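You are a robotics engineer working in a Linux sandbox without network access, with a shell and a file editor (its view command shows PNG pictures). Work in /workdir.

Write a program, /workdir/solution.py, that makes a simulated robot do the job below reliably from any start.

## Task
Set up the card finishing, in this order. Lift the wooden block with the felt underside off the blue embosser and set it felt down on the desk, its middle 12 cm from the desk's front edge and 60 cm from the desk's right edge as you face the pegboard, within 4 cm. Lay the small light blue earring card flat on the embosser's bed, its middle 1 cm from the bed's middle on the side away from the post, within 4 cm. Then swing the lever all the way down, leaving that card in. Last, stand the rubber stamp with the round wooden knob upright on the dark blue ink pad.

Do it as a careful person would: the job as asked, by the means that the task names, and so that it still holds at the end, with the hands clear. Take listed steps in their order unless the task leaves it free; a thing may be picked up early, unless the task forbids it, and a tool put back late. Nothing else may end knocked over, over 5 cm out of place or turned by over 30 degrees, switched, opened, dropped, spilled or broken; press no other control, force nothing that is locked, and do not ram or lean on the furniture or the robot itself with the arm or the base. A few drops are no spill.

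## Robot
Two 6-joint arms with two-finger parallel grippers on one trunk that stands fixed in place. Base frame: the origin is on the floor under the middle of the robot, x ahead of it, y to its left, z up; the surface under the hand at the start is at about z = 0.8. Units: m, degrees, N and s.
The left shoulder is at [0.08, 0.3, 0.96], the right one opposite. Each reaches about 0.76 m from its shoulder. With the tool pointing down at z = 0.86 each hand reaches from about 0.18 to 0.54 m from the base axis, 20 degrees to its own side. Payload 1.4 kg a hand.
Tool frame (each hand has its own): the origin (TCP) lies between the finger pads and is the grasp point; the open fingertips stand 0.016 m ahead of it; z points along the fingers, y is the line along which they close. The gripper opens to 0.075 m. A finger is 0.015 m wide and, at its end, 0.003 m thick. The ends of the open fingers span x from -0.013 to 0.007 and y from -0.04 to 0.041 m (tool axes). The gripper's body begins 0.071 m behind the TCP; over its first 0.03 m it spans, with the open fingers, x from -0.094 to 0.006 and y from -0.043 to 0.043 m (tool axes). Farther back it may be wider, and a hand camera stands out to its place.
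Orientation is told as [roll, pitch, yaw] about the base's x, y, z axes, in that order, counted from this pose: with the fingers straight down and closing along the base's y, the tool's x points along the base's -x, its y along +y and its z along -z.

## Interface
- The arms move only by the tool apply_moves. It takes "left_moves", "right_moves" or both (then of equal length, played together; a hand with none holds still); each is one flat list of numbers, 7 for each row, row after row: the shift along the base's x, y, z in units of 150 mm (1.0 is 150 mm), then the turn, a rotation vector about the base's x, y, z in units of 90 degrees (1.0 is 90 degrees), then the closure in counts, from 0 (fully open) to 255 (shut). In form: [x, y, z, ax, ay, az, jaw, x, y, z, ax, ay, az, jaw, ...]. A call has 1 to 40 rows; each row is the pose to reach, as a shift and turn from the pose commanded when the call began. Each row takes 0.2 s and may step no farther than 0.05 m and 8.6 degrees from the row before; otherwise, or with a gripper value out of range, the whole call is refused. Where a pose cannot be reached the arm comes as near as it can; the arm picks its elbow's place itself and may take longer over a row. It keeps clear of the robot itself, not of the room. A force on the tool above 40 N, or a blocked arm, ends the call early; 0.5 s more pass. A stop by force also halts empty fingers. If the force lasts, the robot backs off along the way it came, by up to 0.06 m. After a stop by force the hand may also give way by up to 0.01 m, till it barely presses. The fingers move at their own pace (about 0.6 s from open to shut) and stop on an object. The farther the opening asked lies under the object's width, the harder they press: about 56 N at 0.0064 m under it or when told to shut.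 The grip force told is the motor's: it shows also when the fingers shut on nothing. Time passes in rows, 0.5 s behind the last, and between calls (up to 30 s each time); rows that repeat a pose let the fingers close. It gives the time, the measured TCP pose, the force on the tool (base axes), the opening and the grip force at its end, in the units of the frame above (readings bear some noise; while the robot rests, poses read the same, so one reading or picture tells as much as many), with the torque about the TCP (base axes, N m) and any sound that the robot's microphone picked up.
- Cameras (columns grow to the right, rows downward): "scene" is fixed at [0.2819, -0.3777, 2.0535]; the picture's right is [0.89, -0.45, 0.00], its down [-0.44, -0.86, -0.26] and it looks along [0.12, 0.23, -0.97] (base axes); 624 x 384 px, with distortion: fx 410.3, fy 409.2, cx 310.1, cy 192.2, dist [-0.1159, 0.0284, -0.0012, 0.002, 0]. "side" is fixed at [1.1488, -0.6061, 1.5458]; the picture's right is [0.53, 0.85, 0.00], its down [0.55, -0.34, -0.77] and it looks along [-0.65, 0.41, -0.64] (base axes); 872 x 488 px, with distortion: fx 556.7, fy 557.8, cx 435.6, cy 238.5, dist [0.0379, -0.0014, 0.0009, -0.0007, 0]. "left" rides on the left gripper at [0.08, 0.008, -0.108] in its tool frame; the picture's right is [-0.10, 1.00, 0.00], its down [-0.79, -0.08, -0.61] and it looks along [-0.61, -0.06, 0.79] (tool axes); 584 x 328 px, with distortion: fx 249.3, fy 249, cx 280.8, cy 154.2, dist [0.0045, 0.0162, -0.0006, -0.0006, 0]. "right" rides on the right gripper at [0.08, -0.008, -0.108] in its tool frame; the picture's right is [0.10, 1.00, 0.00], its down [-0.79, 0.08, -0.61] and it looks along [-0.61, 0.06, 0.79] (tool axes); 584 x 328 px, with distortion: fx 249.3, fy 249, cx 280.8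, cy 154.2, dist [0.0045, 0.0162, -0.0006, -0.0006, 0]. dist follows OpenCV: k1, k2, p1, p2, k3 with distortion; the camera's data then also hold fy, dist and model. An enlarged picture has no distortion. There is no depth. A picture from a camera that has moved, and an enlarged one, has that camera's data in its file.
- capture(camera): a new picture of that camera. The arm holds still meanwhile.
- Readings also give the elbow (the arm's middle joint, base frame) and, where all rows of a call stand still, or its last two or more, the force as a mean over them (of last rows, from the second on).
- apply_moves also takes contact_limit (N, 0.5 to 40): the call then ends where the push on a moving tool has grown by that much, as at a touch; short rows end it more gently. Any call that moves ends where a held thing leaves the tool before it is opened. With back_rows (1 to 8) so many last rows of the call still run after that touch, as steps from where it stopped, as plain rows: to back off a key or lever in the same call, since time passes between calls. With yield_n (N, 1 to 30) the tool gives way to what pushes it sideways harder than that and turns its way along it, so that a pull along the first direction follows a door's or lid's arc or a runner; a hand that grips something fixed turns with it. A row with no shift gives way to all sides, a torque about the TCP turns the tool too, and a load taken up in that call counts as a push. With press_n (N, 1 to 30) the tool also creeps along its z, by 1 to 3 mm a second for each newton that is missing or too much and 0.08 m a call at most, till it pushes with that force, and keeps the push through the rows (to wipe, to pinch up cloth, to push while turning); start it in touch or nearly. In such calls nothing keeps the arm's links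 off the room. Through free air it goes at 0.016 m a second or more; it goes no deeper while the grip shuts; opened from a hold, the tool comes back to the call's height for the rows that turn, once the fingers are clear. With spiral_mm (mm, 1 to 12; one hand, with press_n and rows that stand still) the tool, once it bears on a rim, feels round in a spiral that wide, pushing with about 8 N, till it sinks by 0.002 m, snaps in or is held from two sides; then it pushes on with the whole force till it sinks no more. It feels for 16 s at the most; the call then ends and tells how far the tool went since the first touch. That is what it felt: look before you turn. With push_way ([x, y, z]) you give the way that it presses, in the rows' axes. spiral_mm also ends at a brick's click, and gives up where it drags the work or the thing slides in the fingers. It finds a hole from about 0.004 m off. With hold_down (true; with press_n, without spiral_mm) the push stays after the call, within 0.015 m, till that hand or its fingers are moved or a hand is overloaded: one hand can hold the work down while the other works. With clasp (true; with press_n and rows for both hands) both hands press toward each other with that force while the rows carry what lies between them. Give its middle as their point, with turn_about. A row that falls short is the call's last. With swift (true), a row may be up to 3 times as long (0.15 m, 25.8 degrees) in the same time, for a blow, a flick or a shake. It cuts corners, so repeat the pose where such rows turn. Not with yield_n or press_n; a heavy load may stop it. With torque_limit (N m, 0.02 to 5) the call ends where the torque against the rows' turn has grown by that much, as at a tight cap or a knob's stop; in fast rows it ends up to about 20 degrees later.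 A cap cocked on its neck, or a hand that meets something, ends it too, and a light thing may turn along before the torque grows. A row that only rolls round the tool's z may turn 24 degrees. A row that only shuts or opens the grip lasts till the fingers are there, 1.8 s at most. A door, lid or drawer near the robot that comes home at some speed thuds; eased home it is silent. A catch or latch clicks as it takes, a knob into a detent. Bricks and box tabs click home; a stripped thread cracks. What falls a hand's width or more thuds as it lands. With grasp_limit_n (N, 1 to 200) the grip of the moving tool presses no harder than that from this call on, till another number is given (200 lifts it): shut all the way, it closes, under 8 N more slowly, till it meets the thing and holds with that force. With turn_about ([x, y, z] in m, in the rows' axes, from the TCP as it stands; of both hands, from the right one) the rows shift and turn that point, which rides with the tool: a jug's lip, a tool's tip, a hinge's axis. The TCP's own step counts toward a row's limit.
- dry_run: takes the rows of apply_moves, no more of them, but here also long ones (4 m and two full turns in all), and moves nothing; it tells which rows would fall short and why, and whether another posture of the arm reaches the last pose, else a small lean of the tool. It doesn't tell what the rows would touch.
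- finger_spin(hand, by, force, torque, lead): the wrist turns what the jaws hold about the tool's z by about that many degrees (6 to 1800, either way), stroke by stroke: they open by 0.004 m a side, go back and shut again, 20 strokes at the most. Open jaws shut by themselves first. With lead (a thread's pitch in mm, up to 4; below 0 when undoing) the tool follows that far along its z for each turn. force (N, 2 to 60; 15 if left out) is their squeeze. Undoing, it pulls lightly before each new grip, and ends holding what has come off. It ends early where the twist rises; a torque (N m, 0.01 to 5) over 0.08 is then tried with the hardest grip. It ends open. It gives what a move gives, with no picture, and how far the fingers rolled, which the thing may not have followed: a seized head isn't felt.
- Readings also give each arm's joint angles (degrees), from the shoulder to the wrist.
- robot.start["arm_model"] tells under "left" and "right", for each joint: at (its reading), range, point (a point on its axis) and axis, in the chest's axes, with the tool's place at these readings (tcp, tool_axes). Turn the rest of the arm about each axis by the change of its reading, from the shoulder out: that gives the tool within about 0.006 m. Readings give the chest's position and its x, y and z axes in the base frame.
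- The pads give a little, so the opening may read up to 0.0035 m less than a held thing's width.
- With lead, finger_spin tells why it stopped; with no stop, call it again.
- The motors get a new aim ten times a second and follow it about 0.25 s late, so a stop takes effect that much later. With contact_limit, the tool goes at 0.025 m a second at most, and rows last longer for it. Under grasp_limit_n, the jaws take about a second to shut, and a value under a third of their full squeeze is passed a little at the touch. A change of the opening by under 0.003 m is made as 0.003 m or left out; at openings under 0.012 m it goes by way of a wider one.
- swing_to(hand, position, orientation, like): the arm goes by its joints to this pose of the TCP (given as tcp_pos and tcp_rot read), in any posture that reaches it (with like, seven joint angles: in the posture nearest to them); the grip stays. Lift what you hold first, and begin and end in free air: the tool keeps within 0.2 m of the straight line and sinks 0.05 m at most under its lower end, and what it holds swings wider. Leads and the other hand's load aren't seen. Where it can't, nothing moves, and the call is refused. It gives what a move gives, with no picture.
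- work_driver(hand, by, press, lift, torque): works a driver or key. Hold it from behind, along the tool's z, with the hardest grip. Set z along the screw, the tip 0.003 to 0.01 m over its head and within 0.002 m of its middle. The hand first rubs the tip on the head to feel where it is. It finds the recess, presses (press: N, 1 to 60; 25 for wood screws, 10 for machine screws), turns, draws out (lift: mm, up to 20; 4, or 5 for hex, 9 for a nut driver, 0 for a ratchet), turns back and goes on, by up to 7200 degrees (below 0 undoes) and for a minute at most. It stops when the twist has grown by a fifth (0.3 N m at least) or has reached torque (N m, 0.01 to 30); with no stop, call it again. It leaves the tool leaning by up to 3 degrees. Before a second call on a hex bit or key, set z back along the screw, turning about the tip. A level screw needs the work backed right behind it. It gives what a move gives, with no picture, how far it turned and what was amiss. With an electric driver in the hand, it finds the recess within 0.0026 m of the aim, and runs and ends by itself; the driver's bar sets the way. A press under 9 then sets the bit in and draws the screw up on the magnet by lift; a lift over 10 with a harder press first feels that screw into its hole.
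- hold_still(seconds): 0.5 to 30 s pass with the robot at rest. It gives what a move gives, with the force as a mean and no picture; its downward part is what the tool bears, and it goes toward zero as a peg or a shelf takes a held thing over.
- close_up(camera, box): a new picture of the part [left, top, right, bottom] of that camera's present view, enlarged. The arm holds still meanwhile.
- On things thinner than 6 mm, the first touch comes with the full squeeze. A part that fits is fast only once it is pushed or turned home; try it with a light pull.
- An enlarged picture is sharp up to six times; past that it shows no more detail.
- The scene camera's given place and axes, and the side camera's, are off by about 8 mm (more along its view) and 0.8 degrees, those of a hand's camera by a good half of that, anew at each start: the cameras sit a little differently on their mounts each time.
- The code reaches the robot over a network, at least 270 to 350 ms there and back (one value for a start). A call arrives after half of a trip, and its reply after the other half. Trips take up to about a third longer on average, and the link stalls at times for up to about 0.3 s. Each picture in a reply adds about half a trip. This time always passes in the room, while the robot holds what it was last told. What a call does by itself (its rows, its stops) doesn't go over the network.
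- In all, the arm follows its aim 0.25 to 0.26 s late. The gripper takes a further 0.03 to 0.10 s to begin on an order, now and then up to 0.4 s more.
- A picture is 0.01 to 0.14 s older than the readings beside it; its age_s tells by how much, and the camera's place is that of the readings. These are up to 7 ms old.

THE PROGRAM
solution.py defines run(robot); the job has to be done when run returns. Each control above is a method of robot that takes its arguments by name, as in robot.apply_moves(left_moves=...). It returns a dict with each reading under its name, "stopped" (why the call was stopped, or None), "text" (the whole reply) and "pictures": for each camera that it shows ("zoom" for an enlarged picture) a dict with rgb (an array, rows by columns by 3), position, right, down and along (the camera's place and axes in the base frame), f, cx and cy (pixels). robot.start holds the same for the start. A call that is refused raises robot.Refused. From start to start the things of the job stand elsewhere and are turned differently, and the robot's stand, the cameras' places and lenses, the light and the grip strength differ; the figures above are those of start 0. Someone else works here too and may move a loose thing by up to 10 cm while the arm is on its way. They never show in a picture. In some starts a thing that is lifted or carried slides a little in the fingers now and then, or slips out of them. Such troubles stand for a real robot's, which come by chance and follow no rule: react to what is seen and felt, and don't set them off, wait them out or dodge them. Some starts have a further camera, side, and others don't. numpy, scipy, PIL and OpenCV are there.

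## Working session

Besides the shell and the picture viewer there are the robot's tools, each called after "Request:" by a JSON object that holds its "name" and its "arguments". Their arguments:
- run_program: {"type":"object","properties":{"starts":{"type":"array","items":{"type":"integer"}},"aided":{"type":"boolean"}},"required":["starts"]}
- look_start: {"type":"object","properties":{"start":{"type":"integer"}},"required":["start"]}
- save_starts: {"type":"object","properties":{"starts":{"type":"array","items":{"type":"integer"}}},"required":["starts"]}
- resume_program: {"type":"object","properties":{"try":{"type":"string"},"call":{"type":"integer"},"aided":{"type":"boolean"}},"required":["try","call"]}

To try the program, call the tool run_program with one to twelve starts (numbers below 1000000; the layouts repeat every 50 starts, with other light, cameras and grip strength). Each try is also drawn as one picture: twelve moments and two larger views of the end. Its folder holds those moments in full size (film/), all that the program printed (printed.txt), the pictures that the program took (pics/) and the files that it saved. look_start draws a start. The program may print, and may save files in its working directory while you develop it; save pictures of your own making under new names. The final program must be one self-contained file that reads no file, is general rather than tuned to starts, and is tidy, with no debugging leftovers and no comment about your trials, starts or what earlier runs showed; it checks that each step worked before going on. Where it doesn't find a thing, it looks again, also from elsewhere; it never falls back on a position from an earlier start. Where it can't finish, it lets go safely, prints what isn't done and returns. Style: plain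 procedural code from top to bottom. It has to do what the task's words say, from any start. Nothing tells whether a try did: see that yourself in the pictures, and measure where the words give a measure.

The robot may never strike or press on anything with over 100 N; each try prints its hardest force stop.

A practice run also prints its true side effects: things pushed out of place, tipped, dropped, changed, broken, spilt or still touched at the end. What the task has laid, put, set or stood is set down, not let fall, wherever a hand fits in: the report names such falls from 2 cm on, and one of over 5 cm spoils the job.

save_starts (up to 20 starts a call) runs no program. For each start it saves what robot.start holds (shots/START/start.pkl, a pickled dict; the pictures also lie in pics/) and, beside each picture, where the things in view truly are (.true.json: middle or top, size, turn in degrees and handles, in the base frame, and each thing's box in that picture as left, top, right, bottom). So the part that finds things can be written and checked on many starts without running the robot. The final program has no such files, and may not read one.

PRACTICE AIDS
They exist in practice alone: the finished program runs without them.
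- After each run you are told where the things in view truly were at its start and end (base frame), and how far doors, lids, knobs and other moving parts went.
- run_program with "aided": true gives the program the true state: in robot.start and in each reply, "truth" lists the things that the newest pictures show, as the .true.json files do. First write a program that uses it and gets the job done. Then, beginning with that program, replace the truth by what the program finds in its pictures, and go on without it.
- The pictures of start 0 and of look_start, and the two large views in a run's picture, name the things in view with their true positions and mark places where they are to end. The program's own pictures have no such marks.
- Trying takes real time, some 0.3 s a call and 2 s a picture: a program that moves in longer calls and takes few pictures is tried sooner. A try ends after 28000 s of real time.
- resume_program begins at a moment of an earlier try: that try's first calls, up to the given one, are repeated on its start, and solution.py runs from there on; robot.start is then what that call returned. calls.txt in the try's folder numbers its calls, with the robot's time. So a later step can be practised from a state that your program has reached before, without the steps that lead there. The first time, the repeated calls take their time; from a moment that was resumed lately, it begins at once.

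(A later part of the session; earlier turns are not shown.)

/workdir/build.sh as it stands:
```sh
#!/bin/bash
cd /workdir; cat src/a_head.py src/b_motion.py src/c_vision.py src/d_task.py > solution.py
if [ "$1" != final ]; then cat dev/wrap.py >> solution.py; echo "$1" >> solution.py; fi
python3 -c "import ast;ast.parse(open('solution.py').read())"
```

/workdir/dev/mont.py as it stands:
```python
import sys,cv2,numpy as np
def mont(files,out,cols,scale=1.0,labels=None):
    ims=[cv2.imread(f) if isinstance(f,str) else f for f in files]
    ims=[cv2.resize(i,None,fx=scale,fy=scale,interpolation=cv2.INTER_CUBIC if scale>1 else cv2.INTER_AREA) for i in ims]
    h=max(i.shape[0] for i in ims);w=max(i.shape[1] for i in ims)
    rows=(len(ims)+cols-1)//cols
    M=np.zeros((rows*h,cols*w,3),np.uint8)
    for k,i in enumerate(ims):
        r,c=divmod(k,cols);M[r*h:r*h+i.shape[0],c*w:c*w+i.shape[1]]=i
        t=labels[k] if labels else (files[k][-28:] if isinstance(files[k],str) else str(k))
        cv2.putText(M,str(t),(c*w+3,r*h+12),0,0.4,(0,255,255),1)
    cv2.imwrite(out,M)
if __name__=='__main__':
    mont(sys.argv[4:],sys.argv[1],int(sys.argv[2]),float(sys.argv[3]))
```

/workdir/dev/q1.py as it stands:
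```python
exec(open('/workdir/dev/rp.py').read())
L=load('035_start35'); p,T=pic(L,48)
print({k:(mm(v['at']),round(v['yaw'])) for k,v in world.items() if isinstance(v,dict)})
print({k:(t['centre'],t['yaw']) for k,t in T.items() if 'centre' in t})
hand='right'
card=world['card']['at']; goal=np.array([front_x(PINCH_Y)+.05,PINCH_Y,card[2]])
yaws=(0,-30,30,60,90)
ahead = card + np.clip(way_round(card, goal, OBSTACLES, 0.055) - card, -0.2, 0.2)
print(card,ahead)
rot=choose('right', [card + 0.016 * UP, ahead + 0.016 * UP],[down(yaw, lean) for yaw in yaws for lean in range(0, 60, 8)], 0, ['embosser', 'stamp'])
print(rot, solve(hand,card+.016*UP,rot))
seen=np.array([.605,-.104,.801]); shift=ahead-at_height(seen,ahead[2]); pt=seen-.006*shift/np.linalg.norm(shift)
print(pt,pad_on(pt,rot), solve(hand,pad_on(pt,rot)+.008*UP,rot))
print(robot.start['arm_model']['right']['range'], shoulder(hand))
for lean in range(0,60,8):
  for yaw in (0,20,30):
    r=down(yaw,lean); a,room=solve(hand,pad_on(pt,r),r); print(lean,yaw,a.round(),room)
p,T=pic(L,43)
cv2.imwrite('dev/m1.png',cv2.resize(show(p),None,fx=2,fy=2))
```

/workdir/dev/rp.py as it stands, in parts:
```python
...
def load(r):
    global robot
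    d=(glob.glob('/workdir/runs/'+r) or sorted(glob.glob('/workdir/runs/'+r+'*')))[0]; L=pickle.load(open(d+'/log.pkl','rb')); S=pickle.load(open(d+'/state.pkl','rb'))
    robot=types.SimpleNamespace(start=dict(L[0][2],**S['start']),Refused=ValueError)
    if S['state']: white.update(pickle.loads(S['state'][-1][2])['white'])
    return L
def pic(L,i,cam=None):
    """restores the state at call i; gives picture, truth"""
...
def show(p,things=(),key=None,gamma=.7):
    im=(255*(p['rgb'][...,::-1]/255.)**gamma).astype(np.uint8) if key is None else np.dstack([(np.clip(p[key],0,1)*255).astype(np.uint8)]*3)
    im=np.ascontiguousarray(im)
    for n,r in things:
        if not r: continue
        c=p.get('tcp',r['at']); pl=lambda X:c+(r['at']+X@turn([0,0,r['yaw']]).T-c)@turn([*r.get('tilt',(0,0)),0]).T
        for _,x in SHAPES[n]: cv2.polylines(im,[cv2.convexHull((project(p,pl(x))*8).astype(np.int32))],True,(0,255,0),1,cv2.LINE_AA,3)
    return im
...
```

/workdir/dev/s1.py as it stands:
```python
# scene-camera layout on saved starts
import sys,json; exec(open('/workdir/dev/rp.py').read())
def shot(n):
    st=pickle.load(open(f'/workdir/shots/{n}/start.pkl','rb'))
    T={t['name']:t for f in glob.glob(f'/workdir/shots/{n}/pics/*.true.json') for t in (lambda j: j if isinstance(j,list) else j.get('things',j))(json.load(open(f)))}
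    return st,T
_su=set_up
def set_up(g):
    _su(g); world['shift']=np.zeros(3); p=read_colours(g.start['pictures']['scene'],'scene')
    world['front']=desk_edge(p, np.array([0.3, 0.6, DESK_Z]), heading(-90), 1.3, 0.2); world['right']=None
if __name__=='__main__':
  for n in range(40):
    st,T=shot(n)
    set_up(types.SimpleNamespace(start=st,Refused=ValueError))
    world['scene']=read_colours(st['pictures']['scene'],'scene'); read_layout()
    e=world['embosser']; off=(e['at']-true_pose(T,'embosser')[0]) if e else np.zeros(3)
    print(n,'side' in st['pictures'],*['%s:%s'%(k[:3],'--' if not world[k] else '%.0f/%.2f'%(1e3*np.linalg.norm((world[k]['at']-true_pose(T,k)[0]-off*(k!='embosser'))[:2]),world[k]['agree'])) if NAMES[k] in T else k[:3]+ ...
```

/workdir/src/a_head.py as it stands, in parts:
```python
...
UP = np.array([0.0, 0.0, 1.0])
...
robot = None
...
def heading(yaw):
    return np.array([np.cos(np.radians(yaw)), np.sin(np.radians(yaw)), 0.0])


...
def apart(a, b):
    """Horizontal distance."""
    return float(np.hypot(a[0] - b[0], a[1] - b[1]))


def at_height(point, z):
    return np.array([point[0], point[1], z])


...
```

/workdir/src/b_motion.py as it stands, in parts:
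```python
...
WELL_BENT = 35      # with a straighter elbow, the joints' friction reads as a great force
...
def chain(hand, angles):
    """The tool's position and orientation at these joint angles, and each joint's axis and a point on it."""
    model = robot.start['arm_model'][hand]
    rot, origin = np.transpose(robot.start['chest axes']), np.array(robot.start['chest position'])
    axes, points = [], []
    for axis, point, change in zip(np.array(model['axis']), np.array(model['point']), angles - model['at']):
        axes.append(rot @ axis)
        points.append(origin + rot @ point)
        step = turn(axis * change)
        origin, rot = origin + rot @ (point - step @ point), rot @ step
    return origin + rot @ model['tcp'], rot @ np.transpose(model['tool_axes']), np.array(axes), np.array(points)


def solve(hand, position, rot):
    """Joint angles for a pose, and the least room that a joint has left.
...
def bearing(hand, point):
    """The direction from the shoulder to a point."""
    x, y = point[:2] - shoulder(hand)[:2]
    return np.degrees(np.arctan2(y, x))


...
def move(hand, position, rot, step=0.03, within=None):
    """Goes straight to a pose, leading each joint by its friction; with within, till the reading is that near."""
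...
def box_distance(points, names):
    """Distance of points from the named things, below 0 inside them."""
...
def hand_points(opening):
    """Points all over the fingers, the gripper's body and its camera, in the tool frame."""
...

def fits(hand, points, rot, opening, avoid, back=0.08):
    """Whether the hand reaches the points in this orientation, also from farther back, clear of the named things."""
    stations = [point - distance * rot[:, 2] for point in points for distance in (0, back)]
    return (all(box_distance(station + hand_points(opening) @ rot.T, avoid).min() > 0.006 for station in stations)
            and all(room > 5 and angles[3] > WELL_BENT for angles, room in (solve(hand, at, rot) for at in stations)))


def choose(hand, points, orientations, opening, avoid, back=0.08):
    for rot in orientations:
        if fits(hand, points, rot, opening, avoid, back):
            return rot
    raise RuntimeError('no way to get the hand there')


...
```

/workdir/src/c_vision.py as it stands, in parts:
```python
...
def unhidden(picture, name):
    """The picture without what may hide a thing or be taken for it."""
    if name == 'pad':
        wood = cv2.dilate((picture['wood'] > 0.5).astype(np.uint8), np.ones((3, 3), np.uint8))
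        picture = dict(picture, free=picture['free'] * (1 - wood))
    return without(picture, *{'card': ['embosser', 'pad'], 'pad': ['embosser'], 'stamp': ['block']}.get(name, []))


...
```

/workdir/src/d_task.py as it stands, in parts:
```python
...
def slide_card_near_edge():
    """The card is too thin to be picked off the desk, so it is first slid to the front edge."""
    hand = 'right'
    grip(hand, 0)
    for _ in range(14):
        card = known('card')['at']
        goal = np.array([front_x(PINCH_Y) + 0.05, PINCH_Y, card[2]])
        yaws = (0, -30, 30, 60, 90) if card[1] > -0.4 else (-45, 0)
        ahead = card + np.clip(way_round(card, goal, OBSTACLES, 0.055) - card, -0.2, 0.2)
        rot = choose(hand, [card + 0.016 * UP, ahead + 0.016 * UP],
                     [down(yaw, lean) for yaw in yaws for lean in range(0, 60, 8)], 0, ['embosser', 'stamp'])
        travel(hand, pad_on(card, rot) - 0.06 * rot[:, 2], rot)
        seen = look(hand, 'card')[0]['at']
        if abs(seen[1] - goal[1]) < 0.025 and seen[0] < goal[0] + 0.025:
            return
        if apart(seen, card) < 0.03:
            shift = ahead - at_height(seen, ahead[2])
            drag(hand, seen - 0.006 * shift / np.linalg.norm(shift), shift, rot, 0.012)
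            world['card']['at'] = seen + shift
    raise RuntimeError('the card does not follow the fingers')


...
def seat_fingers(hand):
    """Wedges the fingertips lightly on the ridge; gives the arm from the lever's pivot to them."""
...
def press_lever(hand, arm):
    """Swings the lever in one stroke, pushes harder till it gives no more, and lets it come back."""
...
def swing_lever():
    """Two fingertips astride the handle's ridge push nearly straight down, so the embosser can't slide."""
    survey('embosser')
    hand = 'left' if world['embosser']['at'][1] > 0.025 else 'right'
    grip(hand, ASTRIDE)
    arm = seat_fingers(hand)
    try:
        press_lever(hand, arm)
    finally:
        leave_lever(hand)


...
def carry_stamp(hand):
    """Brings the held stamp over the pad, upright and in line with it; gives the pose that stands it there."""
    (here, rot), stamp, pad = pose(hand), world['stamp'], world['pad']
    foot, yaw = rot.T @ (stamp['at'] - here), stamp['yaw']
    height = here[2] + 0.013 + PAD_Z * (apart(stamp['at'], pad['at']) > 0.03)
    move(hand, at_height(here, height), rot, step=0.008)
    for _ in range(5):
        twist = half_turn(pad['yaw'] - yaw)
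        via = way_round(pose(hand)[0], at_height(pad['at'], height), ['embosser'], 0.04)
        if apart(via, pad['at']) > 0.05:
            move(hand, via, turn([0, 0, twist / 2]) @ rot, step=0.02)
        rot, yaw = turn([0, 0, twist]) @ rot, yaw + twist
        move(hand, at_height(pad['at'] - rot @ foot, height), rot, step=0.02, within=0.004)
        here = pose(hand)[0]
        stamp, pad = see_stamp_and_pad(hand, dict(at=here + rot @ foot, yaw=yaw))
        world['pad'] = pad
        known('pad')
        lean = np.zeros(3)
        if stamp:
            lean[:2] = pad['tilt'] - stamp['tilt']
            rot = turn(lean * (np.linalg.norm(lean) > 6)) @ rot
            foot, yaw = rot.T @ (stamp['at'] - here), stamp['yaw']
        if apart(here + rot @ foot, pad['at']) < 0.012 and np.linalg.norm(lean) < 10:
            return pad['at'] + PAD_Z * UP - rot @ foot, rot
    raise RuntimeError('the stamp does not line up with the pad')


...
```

View /workdir/dev/m1.png

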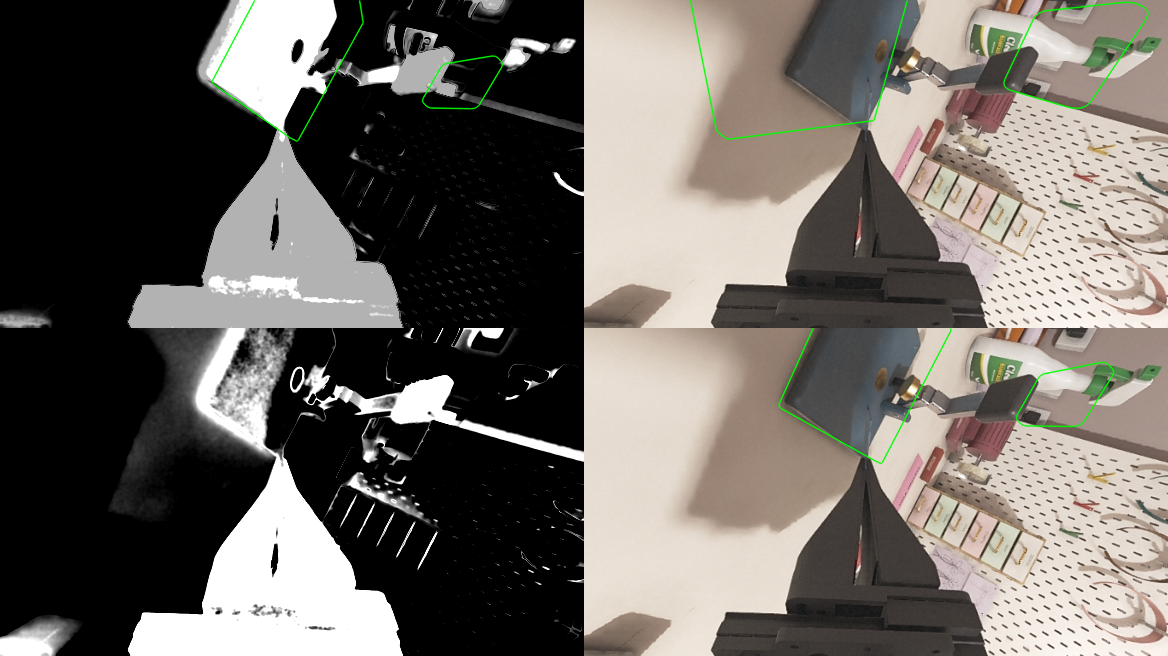

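```bash
cd /workdir; sed -i "s/print({k:(t\['centre'\],t\['yaw'\]).*//" dev/q1.py; python3 dev/q1.py
```

```text
{'embosser': ('[554 58 800]', 0), 'block': ('[441 -189 800]', -86), 'pad': ('[378 285 800]', -45), 'stamp': ('[504 176 800]', 46), 'card': ('[593 -105 800]', 15)}
[ 0.593 -0.105  0.8  ] [ 0.393 -0.305  0.8  ]
[[-0.914  0.     0.407]
 [ 0.     1.     0.   ]
 [-0.407  0.    -0.914]] (array([21.132, 66.011,  0.   , 40.763, 50.675, 98.433, 19.456]), np.float64(20.762523871453652))
[ 0.609 -0.1    0.801] [ 0.605 -0.1    0.816] (array([21.147, 75.46 ,  0.   , 20.   , 61.892, 98.437, 19.463]), -1)
[[-148.0, 173.0], [-88.0, 118.0], [0.0, 0.0], [2.0, 175.0], [-88.0, 88.0], [2.0, 178.0], [-118.0, 118.0]] [ 0.06  -0.3    0.919]
0 0 [18. 74.  0. 20. 73. 90. 19.] -1
0 20 [20. 74.  0. 20. 73. 90.  0.] -1
0 30 [ 21.  74.   0.  20.  73.  90. -10.] -1
8 0 [19. 74.  0. 20. 71. 93. 19.] -1
8 20 [20. 74.  0. 20. 71. 90.  0.] -1
8 30 [ 20.  74.   0.  20.  71.  89. -10.] -1
16 0 [20. 74.  0. 20. 68. 95. 19.] -1
16 20 [20. 74.  0. 20. 67. 90.  0.] -1
16 30 [ 20.  74.   0.  20.  68.  87. -10.] -1
24 0 [21. 75.  0. 22. 60. 98. 19.] 2.1794649661803938
24 20 [20. 71.  0. 30. 54. 90.  0.] 10.04040216990946
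24 30 [ 19.  72.   0.  28.  56.  86. -10.] 8.45861881091939
32 0 [ 22.  59.   0.  56.  34. 102.  19.] 36.26201147887003
32 20 [20. 57.  0. 60. 31. 90.  0.] 39.9078746188244
32 30 [19. 58.  0. 59. 32. 84. -9.] 38.970228054479726
40 0 [ 23.  52.   0.  73.  17. 105.  18.] 53.15356468319975
40 20 [20. 51.  0. 77. 13. 90.  0.] 56.75002056229708
40 30 [18. 51.  0. 76. 14. 83. -9.] 55.86204389349592
48 0 [ 24.  48.   0.  86.   1. 108.  17.] 65.72656666239207
48 20 [20. 47.  0. 89. -4. 90.  0.] 69.48284988398044
48 30 [18. 47.  0. 89. -3. 81. -8.] 68.55411935584756
56 0 [ 25.  47.   0.  96. -15. 111.  15.] 67.27632275529389
56 20 [ 20.  45.   0.  99. -20.  90.   0.] 67.5777103571523
56 30 [ 17.  45.   0.  98. -19.  80.  -7.] 68.81896747567816
```

```bash
cd /workdir; grep -n -A40 "== stand_stamp" runs/035_start25/log.txt | cut -c1-170 | head -70
```

```text
154:== stand_stamp #269 t=592
155- #272 travel right [112 -596 1000] err [0 -1 -1] q [-80   7   0  92  72  90   0]
156- #273 scene sees block NONE
157- #273 scene sees card NONE
158- #274 grip 0.055 -> 0.0551 0.1 stamp[551 210 839] y-64 t0
159- #276 travel left [541 236 937] err [0 2 3] q [  7  47   0  47  73  77 -46]
160- #277 left sees stamp [550 211 803] y-63 tilt 0 1 a0.95 v1.00 err [-1 1 3] yaw 1
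161- #278 move [541 223 909] err [-1 -1 -4] 1  
162- #279 left sees stamp [548 212 802] y-63 tilt -0 -0 a0.95 v1.00 err [-3 2 2] yaw 1
163- #280 move [548 212 863] err [0 -0 -1] 0 * 
164- #281 grip 0.000 -> 0.03 29.0 stamp[551 210 839] y-64 t0
165- #282 move [547 212 890] err [0 0 2] 0  stamp[551 209 869] y-64 t0
166- #283 move [441 184 890] err [1 -0 -2] 0 * stamp[446 190 865] y17 t2
167- #284 left sees stamp [442 185 826] y18 tilt 0 -1 a0.97 v0.70 err [-4 -5 1] yaw 1
168- #284 left sees pad NONE
169-!! #284 stand_stamp: no sight of the pad
170-== let_go #284 t=630
171- #286 move [547 212 887] err [-1 1 -2] 0  
172- #287 move [547 212 852] err [-2 -1 9] 0  
173- #289 grip 0.055 -> 0.0551 0.1 
174:== stand_stamp #292 t=650
175- #294 travel left [112 595 1000] err [2 3 -1] q [-80   7   0  92  71  90   0]
176- #295 scene sees block NONE
177- #295 scene sees card NONE
178- #296 grip 0.055 -> 0.0551 0.0 stamp[549 208 839] y-64 t0
179- #298 travel left [538 235 937] err [-1 2 4] q [  7  46   0  49  72  77 -45]
180- #299 left sees stamp [547 210 803] y-63 tilt 0 1 a0.95 v1.00 err [-2 2 3] yaw 1
181- #300 move [538 222 910] err [-1 1 -2] 0  
182- #301 left sees stamp [545 212 802] y-63 tilt -1 -0 a0.94 v1.00 err [-4 4 2] yaw 1
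183- #302 move [545 212 863] err [-2 -1 -0] 0 * 
184- #303 grip 0.000 -> 0.03 30.0 stamp[548 208 839] y-65 t0
185- #304 move [543 211 890] err [-1 1 1] 0  stamp[547 208 868] y-65 t0
186- #305 move [441 183 890] err [1 -1 -1] 0 * stamp[448 189 866] y17 t1
187- #306 left sees stamp [445 184 827] y18 tilt -0 -1 a0.97 v0.71 err [-3 -5 1] yaw 1
188- #306 left sees pad [438 173 800] y19 tilt -0 0 a0.92 v0.41 err [-1 -4 0] yaw 1
189- #307 move [436 171 890] err [-0 -1 1] 0 * stamp[441 177 868] y18 t2
190- #308 left sees stamp [438 172 828] y19 tilt 0 -1 a0.92 v0.72 err [-3 -5 0] yaw 1
191- #308 left sees pad [448 177 796] y19 tilt -3 3 a1.00 v0.61 err [9 0 -4] yaw 1
192- #310 move [446 176 891] err [1 0 2] 0 * stamp[452 181 870] y18 t2
193- #311 move [446 176 863] err [-0 0 12] 1  stamp[451 182 854] y18 t1
194- #313 grip 0.055 -> 0.0551 0.0 stamp[450 182 854] y18 t0
195- #314 move [432 168 925] err [0 -0 0] 0  
196- #315 left sees stamp [448 178 816] y20 tilt -1 -1 a0.99 v1.00 err [-2 -4 1] yaw 2
197- #315 left sees pad [439 175 800] y19 tilt -1 0 a0.97 v0.53 err [0 -2 -0] yaw 1
198-== move_block #315 t=704
199- #317 travel left [112 595 1000] err [0 2 -1] q [-80   7   0  92  71  90   0]
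200- #318 scene sees block NONE
201- #318 scene sees card NONE
202- #319 scene sees block NONE
203- #319 scene sees card NONE
204-!! #319 All done.
205-END t=712 card[429 -15 812] y-115 t0 block[473 -285 817] y-89 t0 pad[439 177 807] y18 t0 stamp[450 182 854] y18 t0 embosser[442 -12 821] y-91 t0
```

```bash
cd /workdir; cat > dev/q1.py <<'E'
exec(open('/workdir/dev/rp.py').read())
L=load('035_start25'); ims=[]
for i in (284,308):
    p,T=pic(L,i); f=L[i][1]['found']
    ims.append(show(p,[(n,r) for n,r,_ in f])); q=unhidden(p,'pad'); q['x']=q['dark blue']*.6+.4*q['free']; ims.append(show(q,key='x'))
cv2.imwrite('dev/m1.png',np.vstack([np.hstack(ims[:2]),np.hstack(ims[2:])]))
E
python3 dev/q1.py; grep -h "^END" runs/03[135]*/log.txt | sed -E 's/.*(pad\[[^]]*\] y[-0-9]+).*(stamp\[[^]]*\] y[-0-9]+ t[0-9]+).*/\1 \2/'
```

```text
pad[371 124 807] y-175 stamp[538 290 839] y129 t0
pad[367 106 807] y-140 stamp[379 104 854] y38 t0
pad[372 134 807] y-87 stamp[383 132 854] y94 t0
pad[371 114 807] y-100 stamp[374 111 854] y-103 t0
pad[411 194 807] y165 stamp[490 245 839] y-92 t0
pad[468 235 807] y138 stamp[472 228 854] y141 t0
pad[322 -14 807] y-100 stamp[513 225 839] y8 t0
pad[333 160 807] y-2 stamp[337 158 854] y178 t0
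pad[371 124 807] y-175 stamp[384 123 854] y-176 t0
pad[367 106 807] y-140 stamp[376 111 854] y38 t0
pad[353 127 807] y-28 stamp[359 119 854] y-26 t0
pad[411 194 807] y165 stamp[421 196 854] y-18 t0
pad[322 -14 807] y-100 stamp[327 -15 854] y81 t0
pad[354 95 807] y6 stamp[537 234 839] y-124 t0
pad[369 56 807] y-140 stamp[382 57 854] y-140 t0
pad[341 8 807] y97 stamp[344 -2 854] y92 t0
pad[380 93 807] y147 stamp[388 87 854] y148 t0
pad[439 177 807] y18 stamp[450 182 854] y18 t0
pad[414 198 807] y-26 stamp[554 238 839] y-59 t0
pad[402 45 807] y-97 stamp[542 282 839] y16 t0
pad[460 232 807] y129 stamp[539 123 839] y-179 t0
pad[386 275 807] y-44 stamp[514 169 839] y45 t0
pad[354 95 807] y6 stamp[353 92 854] y-173 t0
pad[374 89 807] y-58 stamp[542 149 839] y-165 t0
```

View /workdir/dev/m1.png

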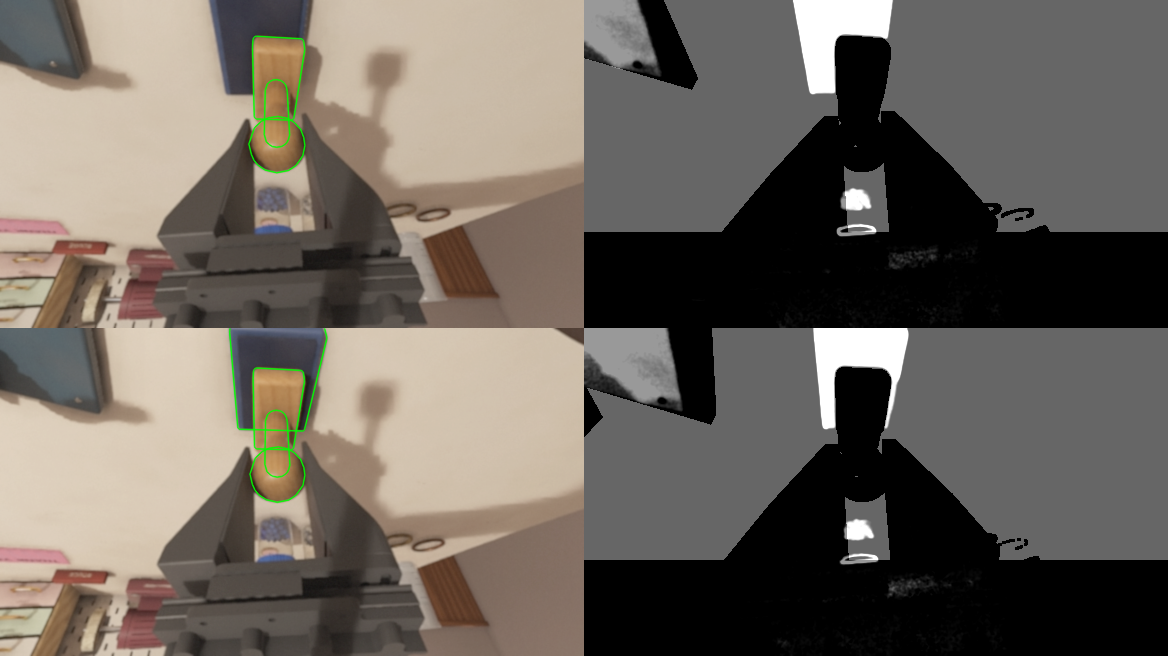

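```bash
cd /workdir; python3 - <<'E'
import re
p='src/b_motion.py'; s=open(p).read()
old=s[s.index("def fits("):s.index("def choose(")]
new='''def in_reach(hand, position, rot):
    angles, room = solve(hand, position, rot)
    return room > 5 and angles[3] > WELL_BENT


def fits(hand, points, rot, opening, avoid, back=0.08):
    """Whether the hand gets to the points in this orientation, from farther back, clear of the named things."""
    stations = [point - distance * rot[:, 2] for point in points for distance in (0, back)]
    beyond = [point + 0.008 * heading(bearing(hand, point)) for point in points]
    return (all(box_distance(station + hand_points(opening) @ rot.T, avoid).min() > 0.006 for station in stations)
            and all(in_reach(hand, station, rot) for station in stations + beyond))


'''
s=s.replace(old,new)
s=s.replace("""    rot, origin = np.transpose(robot.start['chest axes']), np.array(robot.start['chest position'])""","""    rot, offset = np.transpose(robot.start['chest axes']), np.array(robot.start['chest position'])""")
s=s.replace("points.append(origin + rot @ point)","points.append(offset + rot @ point)")
s=s.replace("origin, rot = origin + rot @ (point - step @ point), rot @ step","offset, rot = offset + rot @ (point - step @ point), rot @ step")
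s=s.replace("return origin + rot @ model['tcp'],","return offset + rot @ model['tcp'],")
open(p,'w').write(s)
p='src/d_task.py'; s=open(p).read()
s=s.replace("        if apart(seen, card) < 0.03:\n","        if apart(seen, card) < 0.03 and in_reach(hand, seen + 0.016 * UP, rot):\n")
s=s.replace("""    arm = seat_fingers(hand)
    try:
        press_lever(hand, arm)
""","""    try:
        press_lever(hand, seat_fingers(hand))
""")
s=s.replace("""        move(hand, at_height(pad['at'] - rot @ foot, height), rot, step=0.02, within=0.004)
""","""        short = 0.045 * rot[:, 2]      # from so much short of the pad, the camera sees both its ends
        move(hand, at_height(pad['at'] - short - rot @ foot, height), rot, step=0.02, within=0.004)
""")
s=s.replace("if apart(here + rot @ foot, pad['at']) < 0.012 and","if apart(here + rot @ foot, pad['at'] - short) < 0.015 and")
open(p,'w').write(s)
E
python3 dev/feas.py
```

```text
0 0.34 look 14 block 45 card [431 -150] 0 stamp [478 204] [380 93] 10
1 0.27 look 14 block 45 card [378 -147] 0 stamp [538 290] [371 124] 10
2 0.27 look 14 block 45 card [526 -74] 15 stamp [540 294] [372 134] 10
3 0.27 look 14 block 45 card [444 -157] 0 stamp [490 245] [411 194] 10
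4 0.29 look 14 block 45 card [336 -148] 0 stamp [513 225] [322 -14] 10
5 0.29 look 14 block 45 card [480 -180] 0 stamp [430 203] [333 160] 10
6 0.30 look 14 block 45 card [396 -75] 0 stamp [537 234] [354 95] 10
7 0.28 look 14 block 45 card [509 -127] 7 stamp [499 289] [369 56] 10
8 0.34 look 14 block 45 card [432 -200] 0 stamp [542 149] [374 89] 18
9 0.30 look 14 block 45 card [541 -202] 7 stamp [460 168] [341 8] 10
10 0.25 look 14 block 45 card [281 -259] 0 stamp [365 240] [328 98] 10
11 0.28 look 14 block 45 card [554 -76] 24 stamp [490 356] [367 106] 10
12 0.23 look 14 block 45 card [457 -130] 0 stamp [495 223] [417 310] 10
13 0.28 look 14 block 45 card [333 -113] 0 stamp [548 206] [340 149] 18
14 0.28 look 14 block 45 card [520 -266] 7 stamp [493 170] [361 140] 10
15 0.28 look 14 block 45 card [484 -238] 0 stamp [451 89] [348 231] 10
16 0.25 look 14 block 45 card [492 -292] 0 stamp [479 259] [353 127] 10
17 0.28 look 14 block 45 card [350 -70] 0 stamp [440 243] [382 46] 10
18 0.23 look 14 block 45 card [321 -26] 0 stamp [502 220] [305 145] 10
19 0.31 look 14 block 45 card [320 -177] 0 stamp [540 70] [370 162] 25
20 0.24 look 14 block 45 card [510 -172] 7 stamp [432 203] [327 51] 10
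21 0.29 look 14 block 45 card [496 -249] 0 stamp [453 266] [371 114] 10
22 0.24 look 14 block 45 card [334 -114] 0 stamp [487 249] [328 50] 10
23 0.28 look 14 block 45 card [553 -139] 15 stamp [536 195] [374 284] 10
24 0.29 look 14 block 45 card [395 -137] 0 stamp [476 208] [374 114] 10
25 0.33 look 14 block 45 card [395 -168] 0 stamp [551 210] [439 177] 18
26 0.35 look 14 block 45 card [525 -209] 15 stamp [554 238] [414 198] 18
27 0.24 look 14 block 45 card [509 -219] 7 stamp [403 127] [297 137] 10
28 0.29 look 14 block 45 card [317 -117] 0 stamp [489 135] [330 144] 10
29 0.34 look 14 block 45 card [398 -146] 0 stamp [542 282] [402 45] 10
30 0.28 look 14 block 45 card [473 -183] 0 stamp [431 222] [465 106] 10
31 0.29 look 14 block 45 card [405 -71] 15 stamp [414 80] [416 212] 10
32 0.34 look 14 block 45 card [450 -14] 7 stamp [539 123] [460 232] 18
33 0.28 look 14 block 45 card [510 -130] 7 stamp [539 125] [409 211] 18
34 0.28 look 14 block 45 card [459 -163] 7 stamp [510 192] [401 271] 10
35 0.33 look 25 block 45 card [605 -110] 32 stamp [514 169] [386 275] 10
36 0.26 look 14 block 45 card [329 -152] 0 stamp [396 169] [314 123] 10
37 0.29 look 14 block 45 card [400 -73] 0 stamp [396 238] [362 134] 10
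38 0.27 look 14 block 45 card [352 -99] 0 stamp [533 345] [378 108] 10
39 0.24 look 14 block 45 card [430 -162] 0 stamp [487 353] [468 235] 10
```

```bash
cd /workdir; ./build.sh
```

```text
(no output)
```

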